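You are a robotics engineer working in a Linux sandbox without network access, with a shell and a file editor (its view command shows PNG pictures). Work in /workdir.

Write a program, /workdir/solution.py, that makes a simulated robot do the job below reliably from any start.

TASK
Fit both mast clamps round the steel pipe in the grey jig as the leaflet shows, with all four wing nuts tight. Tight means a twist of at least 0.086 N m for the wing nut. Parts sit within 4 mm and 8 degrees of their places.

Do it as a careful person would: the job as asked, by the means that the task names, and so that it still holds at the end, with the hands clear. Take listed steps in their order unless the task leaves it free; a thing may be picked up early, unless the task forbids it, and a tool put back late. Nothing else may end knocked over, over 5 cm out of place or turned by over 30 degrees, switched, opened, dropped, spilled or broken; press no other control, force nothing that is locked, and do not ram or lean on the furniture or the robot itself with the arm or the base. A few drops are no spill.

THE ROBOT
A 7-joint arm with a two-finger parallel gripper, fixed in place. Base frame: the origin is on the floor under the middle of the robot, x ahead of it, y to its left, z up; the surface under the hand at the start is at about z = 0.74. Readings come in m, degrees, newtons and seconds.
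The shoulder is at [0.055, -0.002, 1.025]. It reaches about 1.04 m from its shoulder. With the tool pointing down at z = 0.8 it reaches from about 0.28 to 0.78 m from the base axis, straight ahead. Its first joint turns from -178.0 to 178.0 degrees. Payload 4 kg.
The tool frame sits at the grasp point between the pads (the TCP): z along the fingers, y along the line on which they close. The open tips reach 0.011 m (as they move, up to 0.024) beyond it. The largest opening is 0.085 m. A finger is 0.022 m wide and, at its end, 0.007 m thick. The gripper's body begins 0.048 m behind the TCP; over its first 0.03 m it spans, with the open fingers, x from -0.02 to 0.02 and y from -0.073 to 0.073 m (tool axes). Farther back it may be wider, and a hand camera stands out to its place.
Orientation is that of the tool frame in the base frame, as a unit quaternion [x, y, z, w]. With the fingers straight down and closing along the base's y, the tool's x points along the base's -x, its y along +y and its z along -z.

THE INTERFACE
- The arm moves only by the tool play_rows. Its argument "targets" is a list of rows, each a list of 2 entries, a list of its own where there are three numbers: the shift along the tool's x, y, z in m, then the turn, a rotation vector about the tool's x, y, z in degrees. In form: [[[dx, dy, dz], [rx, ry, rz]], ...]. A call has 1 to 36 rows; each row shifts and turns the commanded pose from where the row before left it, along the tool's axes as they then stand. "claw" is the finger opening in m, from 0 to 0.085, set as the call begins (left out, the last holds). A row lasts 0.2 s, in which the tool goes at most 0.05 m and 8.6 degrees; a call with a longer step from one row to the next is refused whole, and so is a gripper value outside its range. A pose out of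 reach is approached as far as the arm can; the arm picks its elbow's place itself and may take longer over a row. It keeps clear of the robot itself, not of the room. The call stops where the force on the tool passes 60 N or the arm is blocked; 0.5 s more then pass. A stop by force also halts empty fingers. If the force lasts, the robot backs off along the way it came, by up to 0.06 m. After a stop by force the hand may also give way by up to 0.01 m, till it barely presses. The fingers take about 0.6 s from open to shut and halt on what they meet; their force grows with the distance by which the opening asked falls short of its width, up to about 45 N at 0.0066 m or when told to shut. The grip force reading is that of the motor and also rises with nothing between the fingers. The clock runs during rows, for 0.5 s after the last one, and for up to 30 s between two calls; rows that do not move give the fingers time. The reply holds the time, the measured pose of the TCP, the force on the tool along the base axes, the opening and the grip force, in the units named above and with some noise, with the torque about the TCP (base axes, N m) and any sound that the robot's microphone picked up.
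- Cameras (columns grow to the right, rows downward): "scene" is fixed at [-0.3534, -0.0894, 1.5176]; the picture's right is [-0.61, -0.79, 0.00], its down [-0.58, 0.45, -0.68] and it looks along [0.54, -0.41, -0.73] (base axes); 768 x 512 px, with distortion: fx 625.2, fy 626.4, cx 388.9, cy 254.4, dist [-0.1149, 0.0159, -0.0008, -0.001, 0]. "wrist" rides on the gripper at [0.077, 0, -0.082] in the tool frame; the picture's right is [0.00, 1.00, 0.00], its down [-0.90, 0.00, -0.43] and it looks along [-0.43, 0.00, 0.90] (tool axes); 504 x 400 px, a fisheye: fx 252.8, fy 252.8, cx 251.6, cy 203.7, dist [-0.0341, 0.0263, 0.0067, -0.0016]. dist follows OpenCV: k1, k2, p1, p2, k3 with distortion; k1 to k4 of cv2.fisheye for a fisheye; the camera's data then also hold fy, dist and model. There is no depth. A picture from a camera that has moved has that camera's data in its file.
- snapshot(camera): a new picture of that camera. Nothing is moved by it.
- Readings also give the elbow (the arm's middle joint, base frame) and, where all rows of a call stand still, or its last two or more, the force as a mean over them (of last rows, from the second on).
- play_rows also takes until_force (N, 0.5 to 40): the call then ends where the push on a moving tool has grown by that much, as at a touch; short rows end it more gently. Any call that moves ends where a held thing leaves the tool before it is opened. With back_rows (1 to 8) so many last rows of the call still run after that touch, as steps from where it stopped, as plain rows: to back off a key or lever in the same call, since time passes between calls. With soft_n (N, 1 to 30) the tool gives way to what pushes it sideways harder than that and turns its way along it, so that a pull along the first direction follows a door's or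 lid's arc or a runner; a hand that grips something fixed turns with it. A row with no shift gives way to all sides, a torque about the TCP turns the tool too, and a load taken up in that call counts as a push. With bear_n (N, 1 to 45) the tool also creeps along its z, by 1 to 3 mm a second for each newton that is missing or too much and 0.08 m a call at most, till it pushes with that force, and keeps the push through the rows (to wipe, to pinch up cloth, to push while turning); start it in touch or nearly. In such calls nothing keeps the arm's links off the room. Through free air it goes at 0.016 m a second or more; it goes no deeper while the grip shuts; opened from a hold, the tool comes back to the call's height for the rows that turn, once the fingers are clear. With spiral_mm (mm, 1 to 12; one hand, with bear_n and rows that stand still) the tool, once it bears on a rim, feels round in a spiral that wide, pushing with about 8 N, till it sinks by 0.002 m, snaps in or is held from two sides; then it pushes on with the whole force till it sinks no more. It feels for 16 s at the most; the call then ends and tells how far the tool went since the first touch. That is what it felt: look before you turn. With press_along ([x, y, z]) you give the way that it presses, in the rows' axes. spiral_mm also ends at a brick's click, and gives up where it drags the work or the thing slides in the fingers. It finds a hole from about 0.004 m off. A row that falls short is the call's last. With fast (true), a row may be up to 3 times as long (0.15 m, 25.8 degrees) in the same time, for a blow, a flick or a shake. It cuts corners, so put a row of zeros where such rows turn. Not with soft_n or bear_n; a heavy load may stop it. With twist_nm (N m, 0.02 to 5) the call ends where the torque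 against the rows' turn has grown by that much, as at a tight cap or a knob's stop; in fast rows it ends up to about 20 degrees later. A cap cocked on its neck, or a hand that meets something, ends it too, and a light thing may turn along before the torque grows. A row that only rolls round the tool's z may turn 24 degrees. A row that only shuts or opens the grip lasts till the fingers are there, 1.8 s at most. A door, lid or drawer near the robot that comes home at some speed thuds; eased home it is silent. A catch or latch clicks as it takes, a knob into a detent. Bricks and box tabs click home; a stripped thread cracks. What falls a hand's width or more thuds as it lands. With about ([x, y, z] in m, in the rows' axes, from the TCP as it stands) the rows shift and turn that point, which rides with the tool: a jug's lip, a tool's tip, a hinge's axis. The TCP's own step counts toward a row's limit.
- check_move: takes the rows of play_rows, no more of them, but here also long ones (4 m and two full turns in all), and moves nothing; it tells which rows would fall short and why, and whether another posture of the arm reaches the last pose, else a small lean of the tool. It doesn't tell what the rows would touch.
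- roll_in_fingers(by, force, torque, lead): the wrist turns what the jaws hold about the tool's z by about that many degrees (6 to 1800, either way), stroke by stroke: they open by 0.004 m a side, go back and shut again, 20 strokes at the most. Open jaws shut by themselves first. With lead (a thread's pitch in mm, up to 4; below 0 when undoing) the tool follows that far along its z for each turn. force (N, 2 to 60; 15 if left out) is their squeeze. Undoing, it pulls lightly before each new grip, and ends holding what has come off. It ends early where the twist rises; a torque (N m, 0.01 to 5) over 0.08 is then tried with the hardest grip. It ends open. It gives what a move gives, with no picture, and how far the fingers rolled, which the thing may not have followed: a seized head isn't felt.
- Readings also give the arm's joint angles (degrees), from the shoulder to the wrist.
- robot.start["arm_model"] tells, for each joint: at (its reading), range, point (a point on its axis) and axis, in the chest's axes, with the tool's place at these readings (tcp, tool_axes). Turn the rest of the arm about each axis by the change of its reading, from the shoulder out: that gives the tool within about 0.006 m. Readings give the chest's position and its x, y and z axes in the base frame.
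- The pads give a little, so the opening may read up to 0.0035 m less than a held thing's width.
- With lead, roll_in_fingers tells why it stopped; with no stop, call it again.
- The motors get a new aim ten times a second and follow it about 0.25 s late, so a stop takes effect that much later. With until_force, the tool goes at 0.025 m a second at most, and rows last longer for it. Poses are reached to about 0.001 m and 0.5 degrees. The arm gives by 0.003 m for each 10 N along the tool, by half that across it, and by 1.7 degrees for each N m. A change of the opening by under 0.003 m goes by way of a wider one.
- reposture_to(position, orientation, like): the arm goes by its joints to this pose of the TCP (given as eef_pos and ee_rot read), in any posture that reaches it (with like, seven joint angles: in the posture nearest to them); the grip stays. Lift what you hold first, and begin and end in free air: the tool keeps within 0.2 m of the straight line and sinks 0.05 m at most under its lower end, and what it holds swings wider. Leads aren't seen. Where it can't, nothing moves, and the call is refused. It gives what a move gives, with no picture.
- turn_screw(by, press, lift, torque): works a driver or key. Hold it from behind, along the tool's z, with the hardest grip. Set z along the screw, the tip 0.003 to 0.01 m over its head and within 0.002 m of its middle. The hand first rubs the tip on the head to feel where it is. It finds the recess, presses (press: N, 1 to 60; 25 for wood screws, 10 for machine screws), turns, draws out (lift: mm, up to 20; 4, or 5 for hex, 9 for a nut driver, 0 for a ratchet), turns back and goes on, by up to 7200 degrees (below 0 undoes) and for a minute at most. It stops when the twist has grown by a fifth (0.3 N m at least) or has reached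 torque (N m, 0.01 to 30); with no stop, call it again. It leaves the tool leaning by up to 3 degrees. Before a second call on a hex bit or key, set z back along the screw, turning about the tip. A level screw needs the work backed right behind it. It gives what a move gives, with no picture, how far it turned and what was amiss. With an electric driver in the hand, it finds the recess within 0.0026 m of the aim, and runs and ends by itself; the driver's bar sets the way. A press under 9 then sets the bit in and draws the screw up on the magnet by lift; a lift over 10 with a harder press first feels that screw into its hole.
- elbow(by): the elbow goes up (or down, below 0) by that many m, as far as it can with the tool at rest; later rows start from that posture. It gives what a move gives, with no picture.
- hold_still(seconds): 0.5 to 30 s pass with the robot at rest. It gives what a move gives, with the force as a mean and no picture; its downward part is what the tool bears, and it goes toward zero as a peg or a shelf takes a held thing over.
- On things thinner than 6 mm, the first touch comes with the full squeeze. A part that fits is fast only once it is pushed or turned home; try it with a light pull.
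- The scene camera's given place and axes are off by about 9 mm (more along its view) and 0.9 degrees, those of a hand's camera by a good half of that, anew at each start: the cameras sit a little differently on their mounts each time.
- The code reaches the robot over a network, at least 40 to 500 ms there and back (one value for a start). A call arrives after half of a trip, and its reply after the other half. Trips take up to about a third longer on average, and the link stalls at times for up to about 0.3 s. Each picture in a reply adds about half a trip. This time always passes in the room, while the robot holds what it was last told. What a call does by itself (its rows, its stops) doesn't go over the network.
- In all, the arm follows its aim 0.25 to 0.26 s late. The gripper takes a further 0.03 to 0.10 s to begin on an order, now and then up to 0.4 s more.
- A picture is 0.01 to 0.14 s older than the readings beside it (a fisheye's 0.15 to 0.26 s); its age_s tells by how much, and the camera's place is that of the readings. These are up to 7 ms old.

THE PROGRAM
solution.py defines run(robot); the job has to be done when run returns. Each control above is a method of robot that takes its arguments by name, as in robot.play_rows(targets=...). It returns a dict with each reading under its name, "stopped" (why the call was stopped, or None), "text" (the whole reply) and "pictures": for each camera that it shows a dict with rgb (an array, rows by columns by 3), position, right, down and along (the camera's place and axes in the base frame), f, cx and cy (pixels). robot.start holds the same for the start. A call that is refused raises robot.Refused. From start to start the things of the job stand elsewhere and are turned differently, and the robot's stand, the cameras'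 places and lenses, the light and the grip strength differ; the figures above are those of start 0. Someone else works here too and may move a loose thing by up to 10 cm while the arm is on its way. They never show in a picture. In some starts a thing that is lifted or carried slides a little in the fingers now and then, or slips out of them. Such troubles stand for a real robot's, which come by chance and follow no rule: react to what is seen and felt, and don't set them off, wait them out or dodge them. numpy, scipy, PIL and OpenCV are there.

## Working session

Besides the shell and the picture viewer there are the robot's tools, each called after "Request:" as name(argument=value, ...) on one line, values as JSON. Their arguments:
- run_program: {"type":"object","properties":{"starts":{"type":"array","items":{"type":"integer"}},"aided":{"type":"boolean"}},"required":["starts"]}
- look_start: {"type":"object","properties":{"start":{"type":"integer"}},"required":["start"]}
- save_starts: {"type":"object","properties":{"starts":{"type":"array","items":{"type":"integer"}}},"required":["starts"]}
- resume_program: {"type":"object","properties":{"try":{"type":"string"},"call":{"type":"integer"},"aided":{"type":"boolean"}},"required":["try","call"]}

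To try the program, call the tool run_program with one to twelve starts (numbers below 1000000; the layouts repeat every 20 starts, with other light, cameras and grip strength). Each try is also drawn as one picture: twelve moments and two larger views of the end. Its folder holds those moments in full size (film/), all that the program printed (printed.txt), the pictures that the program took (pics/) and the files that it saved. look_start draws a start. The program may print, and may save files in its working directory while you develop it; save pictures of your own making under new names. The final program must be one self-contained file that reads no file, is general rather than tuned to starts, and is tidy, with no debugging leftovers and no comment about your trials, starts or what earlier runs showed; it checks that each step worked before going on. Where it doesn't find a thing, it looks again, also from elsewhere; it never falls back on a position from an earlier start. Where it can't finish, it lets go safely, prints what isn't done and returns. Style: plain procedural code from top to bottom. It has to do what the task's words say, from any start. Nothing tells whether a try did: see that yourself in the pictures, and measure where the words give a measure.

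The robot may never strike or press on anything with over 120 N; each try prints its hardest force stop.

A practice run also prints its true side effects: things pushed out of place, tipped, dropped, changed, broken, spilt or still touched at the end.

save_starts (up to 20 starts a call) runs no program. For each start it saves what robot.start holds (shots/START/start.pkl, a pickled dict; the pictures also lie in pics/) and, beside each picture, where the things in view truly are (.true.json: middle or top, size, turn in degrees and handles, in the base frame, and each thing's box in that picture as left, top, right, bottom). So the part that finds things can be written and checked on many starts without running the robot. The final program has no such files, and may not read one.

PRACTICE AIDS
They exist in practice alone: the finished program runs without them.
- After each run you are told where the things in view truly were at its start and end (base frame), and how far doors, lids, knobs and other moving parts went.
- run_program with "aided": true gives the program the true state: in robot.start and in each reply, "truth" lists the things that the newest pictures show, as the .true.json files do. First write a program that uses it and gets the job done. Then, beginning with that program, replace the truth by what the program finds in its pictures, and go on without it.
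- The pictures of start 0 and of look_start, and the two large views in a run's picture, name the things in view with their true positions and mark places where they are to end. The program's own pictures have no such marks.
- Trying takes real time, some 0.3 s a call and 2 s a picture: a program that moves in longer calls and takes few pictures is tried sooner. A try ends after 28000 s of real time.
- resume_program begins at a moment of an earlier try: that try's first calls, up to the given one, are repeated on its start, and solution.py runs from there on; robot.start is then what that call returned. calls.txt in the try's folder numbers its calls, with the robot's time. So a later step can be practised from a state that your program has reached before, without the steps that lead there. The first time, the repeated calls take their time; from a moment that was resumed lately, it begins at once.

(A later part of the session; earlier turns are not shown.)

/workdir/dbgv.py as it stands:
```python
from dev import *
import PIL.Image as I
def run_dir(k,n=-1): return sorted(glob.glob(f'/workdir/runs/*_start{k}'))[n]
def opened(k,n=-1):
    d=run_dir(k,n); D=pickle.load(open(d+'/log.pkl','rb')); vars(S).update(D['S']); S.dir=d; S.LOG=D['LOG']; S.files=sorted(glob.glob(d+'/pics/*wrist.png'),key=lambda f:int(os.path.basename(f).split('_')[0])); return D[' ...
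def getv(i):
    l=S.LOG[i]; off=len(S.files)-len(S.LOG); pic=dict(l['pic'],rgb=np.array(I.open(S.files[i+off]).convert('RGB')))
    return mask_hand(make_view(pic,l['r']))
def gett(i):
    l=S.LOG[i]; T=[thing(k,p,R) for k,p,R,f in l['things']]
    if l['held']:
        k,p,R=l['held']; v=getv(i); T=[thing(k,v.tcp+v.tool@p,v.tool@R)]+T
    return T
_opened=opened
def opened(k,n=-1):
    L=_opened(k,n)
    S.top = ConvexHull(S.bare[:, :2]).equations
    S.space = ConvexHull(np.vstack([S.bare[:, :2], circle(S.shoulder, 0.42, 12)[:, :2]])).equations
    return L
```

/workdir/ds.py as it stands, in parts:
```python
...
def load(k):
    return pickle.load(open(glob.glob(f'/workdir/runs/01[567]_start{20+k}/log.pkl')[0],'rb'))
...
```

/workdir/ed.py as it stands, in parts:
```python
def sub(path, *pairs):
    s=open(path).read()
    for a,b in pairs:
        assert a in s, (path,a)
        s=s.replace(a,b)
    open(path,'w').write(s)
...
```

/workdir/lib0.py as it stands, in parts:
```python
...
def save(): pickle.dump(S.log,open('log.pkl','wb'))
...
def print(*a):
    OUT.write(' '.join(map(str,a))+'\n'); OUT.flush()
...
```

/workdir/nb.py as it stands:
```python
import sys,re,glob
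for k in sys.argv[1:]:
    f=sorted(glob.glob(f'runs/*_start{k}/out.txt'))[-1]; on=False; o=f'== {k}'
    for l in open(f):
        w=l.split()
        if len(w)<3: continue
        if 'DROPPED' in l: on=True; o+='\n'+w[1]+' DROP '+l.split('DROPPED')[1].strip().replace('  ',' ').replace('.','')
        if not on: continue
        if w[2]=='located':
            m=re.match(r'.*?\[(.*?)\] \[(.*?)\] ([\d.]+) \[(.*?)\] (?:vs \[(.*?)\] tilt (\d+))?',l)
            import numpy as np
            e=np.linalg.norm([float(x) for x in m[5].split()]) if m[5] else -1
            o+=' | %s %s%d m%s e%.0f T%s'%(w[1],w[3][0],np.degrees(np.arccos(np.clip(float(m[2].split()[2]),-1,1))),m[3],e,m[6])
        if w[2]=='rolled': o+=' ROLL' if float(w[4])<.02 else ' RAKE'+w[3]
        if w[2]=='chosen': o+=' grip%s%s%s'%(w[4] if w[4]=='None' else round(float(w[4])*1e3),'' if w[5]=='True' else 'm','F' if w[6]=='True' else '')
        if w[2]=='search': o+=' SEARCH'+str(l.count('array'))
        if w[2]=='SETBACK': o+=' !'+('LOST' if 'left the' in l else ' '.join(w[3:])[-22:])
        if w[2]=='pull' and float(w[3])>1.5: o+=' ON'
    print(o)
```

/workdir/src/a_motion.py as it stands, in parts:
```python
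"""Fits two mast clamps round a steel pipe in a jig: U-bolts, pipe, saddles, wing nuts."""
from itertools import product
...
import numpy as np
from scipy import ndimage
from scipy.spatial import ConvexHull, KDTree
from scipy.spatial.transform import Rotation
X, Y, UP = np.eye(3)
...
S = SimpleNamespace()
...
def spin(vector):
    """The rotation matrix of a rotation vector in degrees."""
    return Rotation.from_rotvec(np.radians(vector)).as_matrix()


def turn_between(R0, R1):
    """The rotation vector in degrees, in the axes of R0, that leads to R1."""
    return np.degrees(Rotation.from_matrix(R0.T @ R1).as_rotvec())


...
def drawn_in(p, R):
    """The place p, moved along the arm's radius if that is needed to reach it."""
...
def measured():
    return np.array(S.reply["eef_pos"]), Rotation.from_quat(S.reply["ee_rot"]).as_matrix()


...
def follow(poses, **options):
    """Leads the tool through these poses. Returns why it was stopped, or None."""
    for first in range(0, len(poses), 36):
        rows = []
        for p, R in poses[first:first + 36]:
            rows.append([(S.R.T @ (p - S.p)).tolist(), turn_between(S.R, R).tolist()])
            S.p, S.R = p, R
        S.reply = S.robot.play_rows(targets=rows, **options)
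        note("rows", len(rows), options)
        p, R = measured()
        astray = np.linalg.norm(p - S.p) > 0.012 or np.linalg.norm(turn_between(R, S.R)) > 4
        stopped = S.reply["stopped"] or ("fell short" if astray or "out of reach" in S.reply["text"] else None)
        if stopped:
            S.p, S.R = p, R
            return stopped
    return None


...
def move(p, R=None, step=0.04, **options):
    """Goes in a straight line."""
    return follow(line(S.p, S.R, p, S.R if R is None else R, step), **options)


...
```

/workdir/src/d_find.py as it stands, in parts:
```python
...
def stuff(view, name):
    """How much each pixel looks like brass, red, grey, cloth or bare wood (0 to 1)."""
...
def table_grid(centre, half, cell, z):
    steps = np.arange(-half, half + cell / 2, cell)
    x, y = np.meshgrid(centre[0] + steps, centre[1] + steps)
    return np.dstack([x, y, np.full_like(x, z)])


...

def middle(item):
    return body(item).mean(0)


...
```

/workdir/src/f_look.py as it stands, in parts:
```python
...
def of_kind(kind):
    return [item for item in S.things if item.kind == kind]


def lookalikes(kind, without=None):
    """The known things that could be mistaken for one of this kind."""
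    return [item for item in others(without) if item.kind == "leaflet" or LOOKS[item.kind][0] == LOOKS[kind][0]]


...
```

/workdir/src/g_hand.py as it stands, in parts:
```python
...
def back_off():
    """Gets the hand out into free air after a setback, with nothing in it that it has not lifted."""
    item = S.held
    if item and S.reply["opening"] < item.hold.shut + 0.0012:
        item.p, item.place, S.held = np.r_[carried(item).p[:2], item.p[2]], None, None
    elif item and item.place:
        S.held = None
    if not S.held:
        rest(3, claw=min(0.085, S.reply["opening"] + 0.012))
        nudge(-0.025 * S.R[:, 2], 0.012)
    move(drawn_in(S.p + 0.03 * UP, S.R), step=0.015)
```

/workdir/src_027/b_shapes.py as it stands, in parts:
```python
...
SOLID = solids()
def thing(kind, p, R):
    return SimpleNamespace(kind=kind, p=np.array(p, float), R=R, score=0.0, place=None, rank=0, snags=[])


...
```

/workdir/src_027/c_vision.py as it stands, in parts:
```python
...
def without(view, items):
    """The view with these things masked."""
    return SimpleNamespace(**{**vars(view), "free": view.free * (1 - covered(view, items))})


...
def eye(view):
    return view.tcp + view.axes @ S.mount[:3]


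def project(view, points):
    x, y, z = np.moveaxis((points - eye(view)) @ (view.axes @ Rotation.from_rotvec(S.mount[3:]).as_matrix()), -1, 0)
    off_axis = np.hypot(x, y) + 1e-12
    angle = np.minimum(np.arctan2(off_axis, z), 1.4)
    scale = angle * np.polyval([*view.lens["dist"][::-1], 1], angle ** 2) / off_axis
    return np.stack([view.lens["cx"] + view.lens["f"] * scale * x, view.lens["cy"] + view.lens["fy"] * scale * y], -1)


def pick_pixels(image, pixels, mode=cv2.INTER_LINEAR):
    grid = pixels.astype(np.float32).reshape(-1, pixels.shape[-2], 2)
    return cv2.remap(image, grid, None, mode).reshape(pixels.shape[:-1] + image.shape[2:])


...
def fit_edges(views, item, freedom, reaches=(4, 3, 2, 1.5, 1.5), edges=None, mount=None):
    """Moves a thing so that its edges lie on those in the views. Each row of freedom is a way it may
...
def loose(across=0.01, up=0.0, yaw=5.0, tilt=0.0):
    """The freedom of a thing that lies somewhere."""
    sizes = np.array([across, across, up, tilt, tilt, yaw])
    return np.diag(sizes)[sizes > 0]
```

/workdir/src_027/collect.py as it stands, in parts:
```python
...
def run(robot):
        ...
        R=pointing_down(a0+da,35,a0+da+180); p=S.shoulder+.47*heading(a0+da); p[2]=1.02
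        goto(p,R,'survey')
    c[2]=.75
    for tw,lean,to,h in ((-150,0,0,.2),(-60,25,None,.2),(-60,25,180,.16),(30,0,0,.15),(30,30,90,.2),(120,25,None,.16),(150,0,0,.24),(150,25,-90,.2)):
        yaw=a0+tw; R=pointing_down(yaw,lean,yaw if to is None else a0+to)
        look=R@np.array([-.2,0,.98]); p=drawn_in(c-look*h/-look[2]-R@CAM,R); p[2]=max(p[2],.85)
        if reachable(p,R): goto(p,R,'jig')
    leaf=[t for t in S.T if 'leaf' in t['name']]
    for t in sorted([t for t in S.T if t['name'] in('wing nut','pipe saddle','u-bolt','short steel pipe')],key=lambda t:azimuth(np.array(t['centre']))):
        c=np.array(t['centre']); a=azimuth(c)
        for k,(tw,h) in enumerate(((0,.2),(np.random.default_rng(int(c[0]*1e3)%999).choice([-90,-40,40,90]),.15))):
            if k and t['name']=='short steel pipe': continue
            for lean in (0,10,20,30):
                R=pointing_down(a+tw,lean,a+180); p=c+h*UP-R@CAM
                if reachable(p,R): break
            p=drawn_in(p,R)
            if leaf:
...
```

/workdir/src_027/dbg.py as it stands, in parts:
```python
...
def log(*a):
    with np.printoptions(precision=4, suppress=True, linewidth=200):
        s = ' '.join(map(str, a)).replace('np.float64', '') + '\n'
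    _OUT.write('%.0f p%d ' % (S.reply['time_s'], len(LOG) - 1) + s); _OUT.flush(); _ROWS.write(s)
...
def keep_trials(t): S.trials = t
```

```bash
cd /workdir; python nb.py 43 44 45 62 66 67 79 83; grep -l Traceback runs/032*/out.txt
```

```text
== 43
p18 DROP bolt jig frame [-24 130 177] !LOST | p20 b90 m0.78 e1 T90 | p22 b90 m0.81 e1 T90 grip65 | p26 b90 m0.83 e1 T90 grip65F | p34 b90 m0.86 e1 T90 grip65 | p38 b91 m0.83 e1 T90 grip65F | p46 p0 m0.67 e1 T8 grip48F | p55 s0 m0.79 e0 T0 grip28F | p65 s0 m0.9 e1 T0 grip28F | p75 n0 m0.66 e0 T0 grip16F
p77 DROP nut jig frame [ 33 -46 128] !LOST | p81 n85 m0.51 e2 T90 | p83 n87 m0.65 e2 T90 grip24m | p87 n86 m0.57 e2 T90 ROLL | p89 n0 m0.64 e1 T0 grip16F
p92 DROP nut [ 71 10 128] !LOST !ut is not where it was SEARCH1 | p108 n88 m0.5 e2 T83 grip34m | p112 n0 m0.69 e1 T0 grip16F
p114 DROP nut jig frame [ 39 71 116] !LOST | p118 n0 m0.65 e1 T0 | p120 n0 m0.72 e1 T0 grip3m | p124 n0 m0.68 e1 T0 grip16F ON | p131 n0 m0.69 e1 T0 grip16F ON | p138 n0 m0.71 e0 T0 grip16F ON | p145 n0 m0.69 e1 T0 grip38 | p149 n0 m0.72 e1 T0 grip16F ON
== 44
p50 DROP saddle jig frame [-110 107 102] !LOST | p54 s0 m0.82 e1 T0 grip28F | p64 s0 m0.85 e2 T1 grip28F | p74 n0 m0.7 e0 T0 grip16F !the nut has moved | p79 n0 m0.66 e1 T0 grip16F
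p82 DROP nut [ 63 34 127] !LOST !ut is not where it was SEARCH1 | p98 n0 m0.62 e1 T0 grip16F ON | p105 n0 m0.7 e1 T0 grip16F
p107 DROP nut jig frame [-42 77 124] !LOST | p111 n0 m0.62 e1 T0 grip3m !LOST | p116 n0 m0.62 e0 T0 grip38 !the nut has moved | p121 n0 m0.6 e1 T0 grip38 | p125 n0 m0.65 e1 T0 grip16F ON | p132 n0 m0.74 e1 T0 grip3m | p136 n0 m0.62 e1 T0 grip16F
p138 DROP nut jig frame [-188 112  91] !LOST | p142 n119 m0.42 e1 T123 grip38m | p146 n86 m0.51 e1 T90 ROLL | p148 n0 m0.67 e1 T0 grip16F ON !ut is not where it was SEARCH1 | p167 n90 m0.54 e2 T90 grip32m | p171 n82 m0.54 e5 T90 grip21m | p175 n86 m0.65 e3 T90 ROLL | p177 n0 m0.65 e1 T0 grip16F ON
== 45
p40 DROP pipe jig frame [ 57 -21 135] !LOST !pe is not where it was SEARCH1 !no place to look from !no place to look from !no place to look from !no place to look from !no place to look from !no place to look from !no place to look from !no place to look from !no place to look from !no place to look from
== 62
p47 DROP saddle jig frame [ 42  9 121] !LOST | p51 s74 m0.38 e19 T25 | p53 s84 m0.39 e13 T25 | p55 s82 m0.4 e13 T25 !le is not where it was SEARCH0 SEARCH0 SEARCH0 | p73 s0 m0.88 e1 T0 grip28F !LOST | p78 s0 m0.9 e1 T0 grip28F !as stopped: fell short !as stopped: fell short | p86 s0 m0.9 e0 T0 grip28F !as stopped: fell short | p94 s0 m0.9 e1 T0 grip28F !LOST | p99 s180 m0.66 e1 T180 | p101 s180 m0.74 e1 T180 grip28 !LOST | p107 s0 m0.9 e1 T0 | p109 s0 m0.88 e1 T0 grip28F !as stopped: fell short | p117 s0 m0.89 e0 T0 grip28F !as stopped: fell short | p125 s0 m0.92 e1 T0 grip28F !as stopped: fell short | p133 s0 m0.89 e1 T0 grip28F !as stopped: fell short !as stopped: fell short
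== 66
p50 DROP pipe jig frame [-31 49 134] !LOST | p52 p0 m0.46 e155 T82 | p54 p0 m0.7 e0 T82 | p56 p0 m0.79 e1 T82 grip48F | p65 s0 m0.82 e0 T0 grip28F | p75 s0 m0.86 e1 T0 grip28F | p85 n0 m0.66 e1 T0 grip16F
p87 DROP nut jig frame [ -4 -143 106] !LOST | p91 n118 m0.53 e1 T123 | p93 n118 m0.6 e1 T123 grip22m | p97 n122 m0.55 e0 T123 RAKE0 | p99 n0 m0.68 e1 T0 grip16F ON | p106 n0 m0.65 e0 T0 grip16F
p108 DROP nut jig frame [ -74 -357  45] !LOST | p112 n0 m0.64 e2 T0 grip16F
p115 DROP nut [ 61  1 128] !LOST | p119 n0 m0 e3 T3 grip16F ON | p126 n0 m0.69 e1 T0 grip16F ON | p133 n0 m0.71 e2 T0 grip3m | p137 n0 m0.68 e0 T0 grip16F ON
== 67
p38 DROP pipe jig frame [189 281 66] !LOST | p40 p0 m0.72 e1 T8 grip48F | p49 s0 m0.81 e0 T0 grip28F | p59 s0 m0.84 e1 T0 grip82 | p63 s0 m0.81 e1 T0 grip28F | p73 n0 m0.65 e1 T0 grip16F
p75 DROP nut jig frame [ 54 27 128] !LOST | p79 n128 m0.27 e198 T2 !ut is not where it was | p87 n0 m0 e1 T2 grip16F
p89 DROP nut jig frame [ 52 26 131] !LOST | p93 n0 m0 e1 T2 grip16F ON | p100 n0 m0.7 e0 T0 grip16F ON | p107 n0 m0.67 e1 T0 grip16F
p110 DROP nut [-25 28 126] !LOST !ut is not where it was SEARCH0 SEARCH1 !ut is not where it was SEARCH0 SEARCH1 !ut is not where it was SEARCH0 SEARCH1 !ut is not where it was SEARCH0 SEARCH0 SEARCH0 | p187 n0 m0.64 e1 T0 grip16F ON SEARCH1 | p202 n0 m0.33 e4 T40 grip3m !fingers missed the nut | p207 n120 m0.39 e1 T123 RAKE24 | p209 n118 m0.42 e4 T90 RAKE36 | p211 n110 m0.4 e2 T123 RAKE24 | p213 n94 m0.38 e2 T90 RAKE36 | p215 n87 m0.42 e1 T90 RAKE36 | p217 n91 m0.43 e1 T90 RAKE36 | p219 n95 m0.42 e1 T90 RAKE36 | p221 n94 m0.41 e1 T90 RAKE45 !o good grip on the nut | p225 n91 m0.39 e1 T90 gripNonem !no way to grip the nut | p229 n94 m0.42 e1 T90 RAKE45 | p231 n115 m0.38 e3 T90 gripNonem !no way to grip the nut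 | p235 n109 m0.34 e3 T90 | p237 n104 m0.36 e2 T90 | p239 n98 m0.39 e0 T90 gripNonem !no way to grip the nut | p243 n89 m0.44 e2 T90 gripNonem !no way to grip the nut | p247 n92 m0.44 e2 T90 gripNonem !no way to grip the nut | p251 n129 m0.32 e179 T2 !ut is not where it was SEARCH1 | p265 n94 m0.41 e1 T90 gripNonem !no way to grip the nut | p269 n129 m0.31 e179 T2 !ut is not where it was SEARCH1 | p283 n95 m0.39 e2 T90 gripNonem !no way to grip the nut | p287 n93 m0.41 e1 T90 gripNonem !no way to grip the nut
== 79
p38 DROP pipe jig frame [ 34 156 132] !LOST | p40 p0 m0.66 e1 T112 | p42 p0 m0.65 e1 T112 grip48F | p51 s0 m0.75 e0 T0 grip28F | p61 s0 m0.81 e1 T0 grip28F | p71 n0 m0.68 e0 T0 grip16F
p73 DROP nut jig frame [ 66 -184  95] !LOST | p77 n0 m0.74 e1 T0 | p79 n0 m0.74 e1 T0 grip16F ON | p86 n0 m0.67 e0 T0 grip16F
p88 DROP nut jig frame [189 61 51] !LOST | p92 n0 m0.7 e1 T0 grip16F
p95 DROP nut [ 47 -30 126] !LOST !ut is not where it was SEARCH1 | p111 n88 m0.59 e2 T90 grip20m | p115 n92 m0.6 e2 T90 ROLL | p117 n0 m0.64 e1 T0 grip16F ON | p124 n0 m0.65 e1 T0 grip16F ON | p131 n0 m0.7 e1 T0 grip16F ON
== 83
p47 DROP saddle jig frame [ 29 -309 104] !LOST | p51 s90 m0.69 e1 T90 | p53 s91 m0.79 e1 T90 grip24 | p57 s90 m0.57 e1 T90 grip24 | p61 s90 m0.5 e2 T90 grip28 !LOST | p67 s180 m0.65 e3 T180 | p69 s180 m0.69 e3 T180 grip28 | p73 s180 m0.62 e2 T180 | p75 s180 m0.7 e2 T180 grip82 !the saddle has moved | p80 s180 m0.71 e2 T180 grip82 !the saddle has moved | p85 s180 m0.71 e2 T180 grip82 !gers missed the saddle | p90 s180 m0.7 e2 T180 grip82 !gers missed the saddle | p95 s0 m0.88 e-1 TNone grip28F | p105 s180 m0.68 e-1 TNone grip31m | p109 s180 m0.74 e-1 TNone grip28 !LOST | p115 s91 m0.66 e1 T90 | p117 s90 m0.71 e1 T90 grip24 | p121 s89 m0.71 e6 T90 grip28 | p125 s0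 m0.8 e1 T0 grip28F | p135 n0 m0.68 e1 T0 grip16F
p137 DROP nut jig frame [ -4 -118 109] !LOST | p141 n0 m0.69 e1 T0 grip16F ON | p148 n0 m0.69 e2 T0 grip16F
p150 DROP nut jig frame [ 44 -45 126] !LOST | p154 n88 m0.48 e2 T90 | p156 n87 m0.67 e1 T90 ROLL | p158 n0 m0.7 e0 T0 grip16F ON | p165 n0 m0.65 e1 T0 grip16F
p168 DROP nut [-64 44 126] !LOST !ut is not where it was SEARCH1 | p184 n119 m0.57 e1 T123 RAKE0 | p186 n0 m0.69 e1 T0 grip16F ON | p193 n0 m0.65 e1 T0 grip38 | p197 n0 m0.64 e3 T0 grip16F ON
```

```bash
cd /workdir; grep -n -B3 "SETBACK.*fell short" runs/032_start62/rows.txt | cut -c1-260 | head -14; grep -h "search" runs/032_start45/out.txt | cut -c1-200; python - <<'E'
from dbgv import *
L=opened(62); i=55; S.mount=L[i]['mount']; a=getv(i).lens['rgb']; b=getv(i-1).lens['rgb']
L=opened(45); c=getv(42).lens['rgb']; d=getv(41).lens['rgb']
I.fromarray(np.vstack([np.hstack([a,b]),np.hstack([c,d])])).save('pics/v1.png')
E
```

```text
479-    751.2 rows 1 {} [0.4742, -0.1216, 0.8876] e [ 0.3 -0.3  1.1] [ 0.   0.  -0.1] F [-0.1, -0.2, -0.3] [0.0, 0.01, -0.01] op 0.0282 q [-32  29 -21 102  13  51  69] [-16  27   0 103   0  50  81] mean force: [-0.25, -0.48, -0.41]
480-hold saddle 0.0282 0.71 0.74 [0.2 0.2 0.5] [-0.  -0.6 -0. ] vs [0.2 0.4 0.4] tilt 0
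481-    753.5 rows 2 {} [0.4771, -0.1216, 0.8655] e [ 3.2 -0.3 13. ] [-1.2 -0.1 -0.1] F [-2.0, 1.1, 23.0] [-0.15, -0.17, -0.01] op 0.0282 q [-30  31 -20 105  15  46  67] [-16  29   0 105   0  45  80] 
482:SETBACK a move was stopped: fell short
--
485-    757.2 elbow [0.4751, -0.1222, 0.8836] e [ -2.   -0.6 -11.9] [ 1.2  0.1 -0. ] F [0.3, 0.1, -1.4] [0.03, -0.04, 0.01] op 0.0282 q [-20  28  -4 103   3  49  78] [-16  28   0 103   0  49  81] out of reach, approached as far as the arm can: row 1
486-travel 24 0.021 0.019 top 0.895
487-    763.5 rows 25 {} [0.7079, -0.1065, 0.8052] e [ -4.5   0.  -16.1] [-0.7 -0.9 -0.1] F [0.1, -0.1, -1.0] [0.03, -0.01, 0.02] op 0.0282 q [  0  64  27  47 -25  76 -47] [ -9  63   0  46   0  74 -58] 
488:SETBACK a move was stopped: fell short
--
541-    836.9 rows 1 {} [0.4745, -0.1183, 0.8905] e [0.4 2.  0.7] [-0.2  0.2  0.4] F [-0.4, -0.1, -1.4] [-0.03, 0.02, 0.02] op 0.0277 q [-21  27  -9 102   8  51  72] [-14  27   0 103   3  51  77] mean force: [-0.24, 0.3, -1.1]
542-hold saddle 0.0277 0.72 0.73 [-0.   0.1  0.7] [-0.  -1.4  0. ] vs [0.3 0.7 0. ] tilt 1
543-    839.2 rows 2 {} [0.4751, -0.1181, 0.8735] e [ 1.   2.2 17.7] [-1.4  0.2  0.5] F [-7.0, 4.5, 36.3] [-0.17, -0.11, -0.06] op 0.0277 q [-20  28  -8 105   9  47  71] [-14  28   0 105   3  46  76] 
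544:SETBACK a move was stopped: fell short
404 p46 search pipe [(array([ 0.675, -0.742,  0.768]), (0.35))]
```

View /workdir/pics/v1.png

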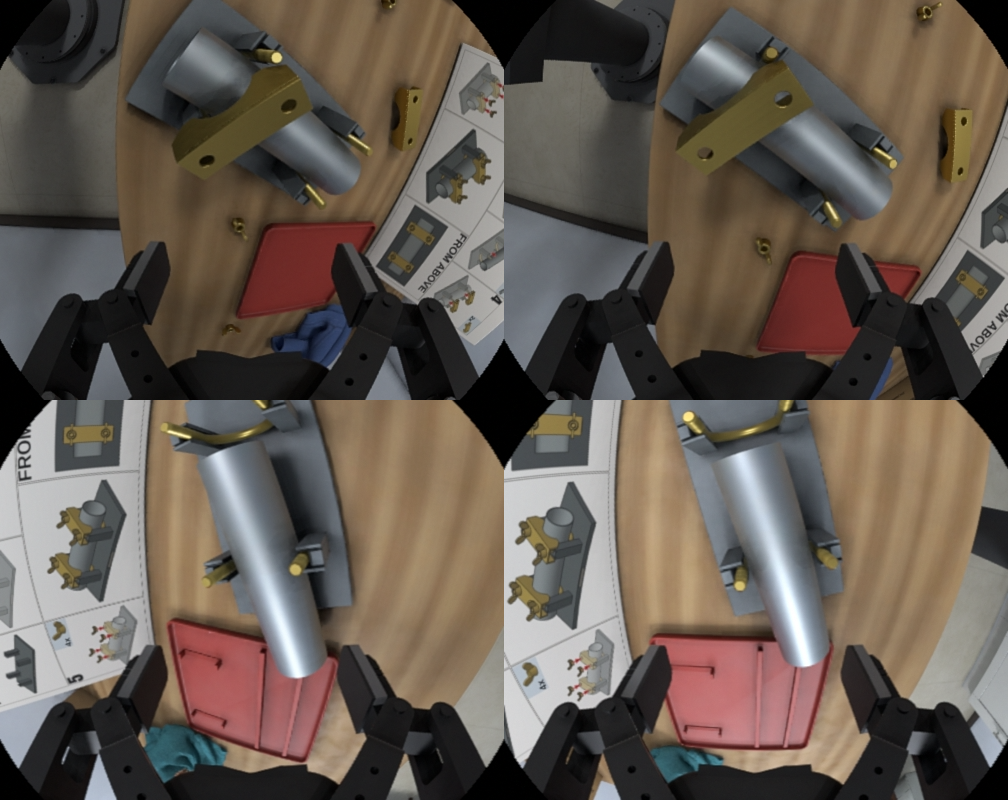

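```bash
cd /workdir; cat > slips.py <<'E'
import glob,re,sys,pickle,numpy as np
tot=0;ns=0
for d in sorted(sum([glob.glob(f'runs/{r}_start*') for r in sys.argv[1:]],[])):
    try: S=pickle.load(open(d+'/log.pkl','rb'))['S']; J=S['jig']; L=open(d+'/rows.txt').read().split('\n')
    except Exception: continue
    t0=None; o=[]; lifts=0; kind=None; want=False
    for i,l in enumerate(L):
        if l.startswith('chosen'): w=l.split(); kind=w[1]+w[2][3:5]+('' if w[3]=='True' else 'm'); want=True
        m=re.match(r'\s+([\d.]+) (\w+) .*?\[([-\d.]+), ([-\d.]+), ([-\d.]+)\] e ',l)
        if not m: continue
        t=float(m[1])
        if want and "rows 3 {'claw'" in l: t0=t; want=False; lifts+=1
        if 'left the tool' in l and t0 and 'twist_nm' not in l and not any(x.startswith('DROPPED') for x in L[i:i+6]) and t-t0<40:
            q=(np.array(m.groups()[2:],float)-J.p)@J.R*100
            o.append('%s %.0fs %s%s'%(kind,t-t0,q.round().astype(int),'JIG' if abs(q[0])<13 and abs(q[1])<7 else '')); t0=None
    tot+=lifts; ns+=1
    if o: print(d[5:],lifts,re.sub(' +',' ','; '.join(o)))
print(ns,'starts',tot,'lifts')
E
python slips.py 022 023 024 025 026 027 030 032
```

```text
022_start21 13 nut15m 8s [-23 14 7]
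022_start25 14 bolt65m 1s [30 -5 5]
023_start47 8 saddle82m 3s [ 16 -28 7]; saddle28m 7s [ 4 -12 13]
025_start63 6 nut38m 5s [ 4 -36 9]
025_start64 9 nut38m 13s [44 -3 2]
026_start42 15 saddle28m 3s [-4 22 8]
027_start70 19 bolt65 8s [-8 24 11]
027_start72 16 saddle28 8s [-8 -3 15]JIG; saddle28 8s [-50 34 9]
027_start73 28 nut03m 6s [-13 -32 9]; nut22m 5s [-16 -41 9]; nut20m 9s [-16 -41 6]
027_start75 25 nut38 2s [ 5 24 6]; nut38 11s [ 6 36 2]
027_start77 27 nut22m 6s [-14 40 8]
027_start78 29 nut38 0s [49 11 3]
030_start60 13 nut15 6s [31 18 11]; nut38m 0s [40 19 3]
032_start44 23 nut03m 3s [-7 8 7]
032_start62 15 saddle28 2s [-15 -12 8]; saddle28 3s [-15 -12 8]; saddle28 8s [-10 -8 15]
032_start83 28 saddle28 12s [ 2 -60 15]; saddle28 10s [-11 -55 15]
57 starts 758 lifts
```

```bash
cd /workdir; PYTHONPATH=. python - <<'E'
from ed import *
sub('src/a_motion.py',("from scipy import ndimage\n","from scipy import ndimage, optimize\n"),
('''        astray = np.linalg.norm(p - S.p) > 0.012 or np.linalg.norm(turn_between(R, S.R)) > 4
        stopped = S.reply["stopped"] or ("fell short" if astray or "out of reach" in S.reply["text"] else None)
        if stopped:
            S.p, S.R = p, R
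            return stopped
''','''        if S.reply["stopped"] or "out of reach" in S.reply["text"]:
            S.p, S.R = p, R
            return S.reply["stopped"] or "fell short"
        if np.linalg.norm(p - S.p) > 0.012 or np.linalg.norm(turn_between(R, S.R)) > 4:
            return "fell short"
'''))
sub('src/g_hand.py',('''    move(drawn_in(S.p + 0.03 * UP, S.R), step=0.015)
''','''    move(drawn_in(S.p + 0.03 * UP, S.R), step=0.015)
    S.p, S.R = measured()
'''))
sub('src/d_find.py',('''def middle(item):''','''def tumbled(views, kind, centre, besides):
    """A brass part that lies near a place in no usual way, such as across the jig; in a list.
    Its shape is drawn onto the patch of its colour from many poses, and its edges decide among them."""
    brass = [stuff(view, "brass") > 0.5 for view in views]
    patches = [(image * without(view, besides).free).astype(np.uint8) for view, image in zip(views, brass)]
    space = np.vstack([table_grid(centre, 0.12, 0.003, S.table + z).reshape(-1, 3) for z in np.arange(0.005, 0.11, 0.003)])
    for view, patch in zip(views, patches):
        space = space[np.hstack([pick_pixels(patch, project(view, part), cv2.INTER_NEAREST)
                                 for part in np.array_split(space, len(space) // 30000 + 1) if len(part)] + [[]]) > 0]
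    if len(space) < 15:
        return []
    shape = SOLID[kind][::len(SOLID[kind]) // 150] - SOLID[kind].mean(0)
    size, tree = np.linalg.norm(shape, axis=1).max(), KDTree(space)
    centre = space[tree.query_ball_point(space[tree.query_ball_point(space, size, return_length=True).argmax()], 1.5 * size)].mean(0)
    targets = []
    for view, image, patch in zip(views, brass, patches):
        pixels = np.argwhere(patch)[:, ::-1]
        pixels = pixels[np.linalg.norm(pixels - project(view, centre), axis=1) < 330 * size / np.linalg.norm(centre - eye(view))]
        targets.append((view, ndimage.distance_transform_edt(~image & (view.free > 0)), pixels[::len(pixels) // 100 + 1]))

    def misses(x, R):
        points = centre + x[:3] / 1000 + shape @ (spin(x[3:]) @ R).T
        parts = []
        for view, distance, pixels in targets:
            at = project(view, points)
            parts += [ndimage.map_coordinates(distance, at.T[::-1], order=1, mode="nearest"), KDTree(at).query(pixels)[0]]
        return np.concatenate(parts)

    trials = []
    for R in Rotation.create_group("I").as_matrix():
        fit = optimize.least_squares(misses, np.full(6, 0.1), args=(R,), loss="soft_l1", f_scale=4, x_scale=10, max_nfev=14)
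        R = spin(fit.x[3:]) @ R
        trials.append((fit.cost, thing(kind, centre + fit.x[:3] / 1000 - R @ SOLID[kind].mean(0), R)))
    trials = [fit_edges(views, trial, loose(0.004, 0.004, 8, 8), (6, 4, 3, 2, 1.5, 1.5))
              for _, trial in sorted(trials, key=lambda t: t[0])[:20]]
    best = max(trials, key=lambda t: t.score)
    keep_trials(trials)
    return [best] if best.score > 0.55 else []


def middle(item):'''))
E
cat > t32.py <<'E'
from dbgv import *
import sys,time,dbgv
def op(r,k):
    n=[os.path.basename(d)[:3] for d in sorted(glob.glob(f'/workdir/runs/*_start{k}'))].index(r); return opened(k,n)
C=[('032',62,51,'saddle'),('032',62,53,'saddle'),('032',62,55,'saddle'),('027',70,46,'bolt'),('027',78,53,'saddle'),('032',67,202,'nut'),('030',65,143,'nut'),('030',65,84,'nut'),('032',67,251,'nut'),('032',43,108,'nut'),('032',62,49,'saddle'),('032',43,20,'bolt')]
for r,k,i,kind in C[int(sys.argv[1])::2]:
    L=op(r,k); S.mount=L[i]['mount']; S.things=gett(i); V=[getv(i-1),getv(i)]
    name={'nut': 'wing nut', 'saddle': 'pipe saddle', 'bolt': 'u-bolt'}[kind]
    it=min(of_kind(kind),key=lambda t:np.linalg.norm(project(V[1],middle(t)[None])-[252,110]))
    t0=time.time(); S.trials=[]; f=tumbled(V,kind,middle(it),lookalikes(kind,it))
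    if not S.trials: print(r,k,i,kind,'nothing'); continue
    b=max(S.trials,key=lambda t:t.score)
    c=b.p+b.R@{'nut':.0095*UP,'saddle':-.012*UP,'bolt':-.038*UP}[kind]
    t=min([t for t in L[i]['truth'] if t['name']==name],key=lambda t:np.linalg.norm(c-t['centre']))
    print(r,k,i,kind,np.round(sorted([t.score for t in S.trials])[::-1][:6],2),'err',((c-t['centre'])*1e3).round(1),'tilt %.0f'%np.degrees(np.arccos(b.R[2,2])),t['tilt'],'%.1fs'%(time.time()-t0),flush=True)
E
(python t32.py 0 > o1.txt 2>&1 & python t32.py 1 > o2.txt 2>&1; wait; cat o1.txt o2.txt)
```

```text
032 62 51 saddle [0.75 0.74 0.53 0.4  0.39 0.36] err [ 0.7 -0.2 -0.5] tilt 25 25 6.6s
032 62 55 saddle [0.83 0.83 0.83 0.83 0.83 0.74] err [ 0.2 -0.3 -0.4] tilt 25 25 6.2s
027 78 53 saddle [0.85 0.85 0.74 0.7  0.68 0.66] err [-0.5 -0.7  1.2] tilt 179 180 5.6s
030 65 143 nut [0.48 0.48 0.48 0.48 0.48 0.48] err [ 0.5  0.5 -1.4] tilt 100 102 5.2s
032 67 251 nut [0.35 0.35 0.35 0.35 0.32 0.32] err [ -7.9   8.2 -11.9] tilt 81 90 5.3s
032 62 49 saddle [0.81 0.81 0.81 0.81 0.81 0.81] err [ 0.4 -0.8 -1.1] tilt 24 25 5.9s
032 62 53 saddle [0.83 0.83 0.83 0.44 0.42 0.41] err [ 0.3 -0.4 -1.1] tilt 24 25 7.3s
027 70 46 bolt [0.87 0.86 0.86 0.86 0.85 0.85] err [ 0.9 -0.3 -0.5] tilt 69 68 6.7s
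032 67 202 nut [0.66 0.66 0.66 0.65 0.63 0.62] err [-0.1 -0.5  0.1] tilt 44 40 6.0s
030 65 84 nut [0.62 0.62 0.58 0.58 0.56 0.56] err [-0.5 -0.2 -3. ] tilt 43 25 5.5s
032 43 108 nut [0.7  0.7  0.69 0.69 0.66 0.65] err [-0.5  0.3  0.7] tilt 79 83 5.3s
032 43 20 bolt [0.86 0.86 0.86 0.86 0.86 0.86] err [-0.2 -0.5 -0.2] tilt 91 90 5.9s
```

```bash
cd /workdir && wc -l src/*.py && cat build.py && cat src/dbg.py
```

```text
   269 src/a_motion.py
   195 src/b_shapes.py
   177 src/c_vision.py
    45 src/collect.py
   274 src/d_find.py
    33 src/dbg.py
   308 src/e_plan.py
   220 src/f_look.py
   184 src/g_hand.py
   350 src/h_job.py
    24 src/test_drop.py
    12 src/test_drop2.py
    35 src/test_fall.py
    53 src/test_roll.py
  2179 total
import glob,sys,re
src=''.join(open(f).read() for f in sorted(glob.glob('/workdir/src/[a-z]_*.py')))
stop=sys.argv[1] if len(sys.argv)>1 else '99'
open('/workdir/solution.py','w').write(src+open('/workdir/src/dbg.py').read()+'\nSTOP=%s\nTRIES=%s\n'%(stop,sys.argv[2] if len(sys.argv)>2 else 2))
compile(open('/workdir/solution.py').read(),'s','exec')


import pickle as _pickle, traceback as _tb
_OUT = open('out.txt', 'w'); _ROWS = open('rows.txt', 'w')
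LOG = []; TRUTH = [None]
def log(*a):
    with np.printoptions(precision=4, suppress=True, linewidth=200):
        s = ' '.join(map(str, a)).replace('np.float64', '') + '\n'
    _OUT.write('%.0f p%d ' % (S.reply['time_s'], len(LOG) - 1) + s); _OUT.flush(); _ROWS.write(s)
def note(*a):
    r = S.reply; p, R = measured()
    extra = ' | '.join(l for l in r['text'].split('\n') if l.split(':')[0] not in ('time_s','eef_pos','ee_rot','ft_force','torque','opening','finger_force','joint angles','elbow','chest position','chest axes',"joints allow a turn about the tool's z of"))
    with np.printoptions(precision=4, suppress=True, linewidth=200):
        _ROWS.write(' '.join(map(str, ('   ', r['time_s'], *a, r['eef_pos'], 'e', ((p - S.p) * 1e3).round(1), turn_between(S.R, R).round(1), 'F', r['ft_force'], r['torque'], 'op', r['opening'], 'q', np.round(r['joint angles']).astype(int), posture(p, R).round().astype(int), extra))) + '\n'); _ROWS.flush()
def keep(shot):
    TRUTH[0] = shot.get('truth')
    pic = dict(shot['pictures']['wrist']); pic.pop('rgb')
    LOG.append(dict(pic=pic, r={k: v for k, v in S.reply.items() if k != 'pictures'}, truth=shot.get('truth'), mount=S.mount.copy(), held=S.held and (S.held.kind, S.held.in_hand.p, S.held.in_hand.R),
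                    things=[(t.kind, t.p.copy(), t.R.copy(), t.place) for t in getattr(S, 'things', [])]))
def versus(item):
    name = {'nut': 'wing nut', 'saddle': 'pipe saddle', 'bolt': 'u-bolt', 'pipe': 'short steel pipe'}[item.kind]
    c = item.p + item.R @ {'nut': .0095 * UP, 'saddle': -.012 * UP, 'bolt': -.038 * UP, 'pipe': 0 * UP}[item.kind]
    T = [t for t in TRUTH[0] or [] if t['name'] == name]
    if not T: return ''
    t = min(T, key=lambda t: np.linalg.norm(c - t['centre']))
    return 'vs %s tilt %s' % (((c - t['centre']) * 1e3).round(1), t['tilt'])
_run = run
def run(robot):
    try: _run(robot)
    except Exception:
        log(_tb.format_exc()); print(_tb.format_exc()[-400:])
    _pickle.dump(dict(LOG=LOG, S={k: v for k, v in vars(S).items() if k not in ('robot', 'reply')}), open('log.pkl', 'wb'))
def keep_trials(t): S.trials = t
```

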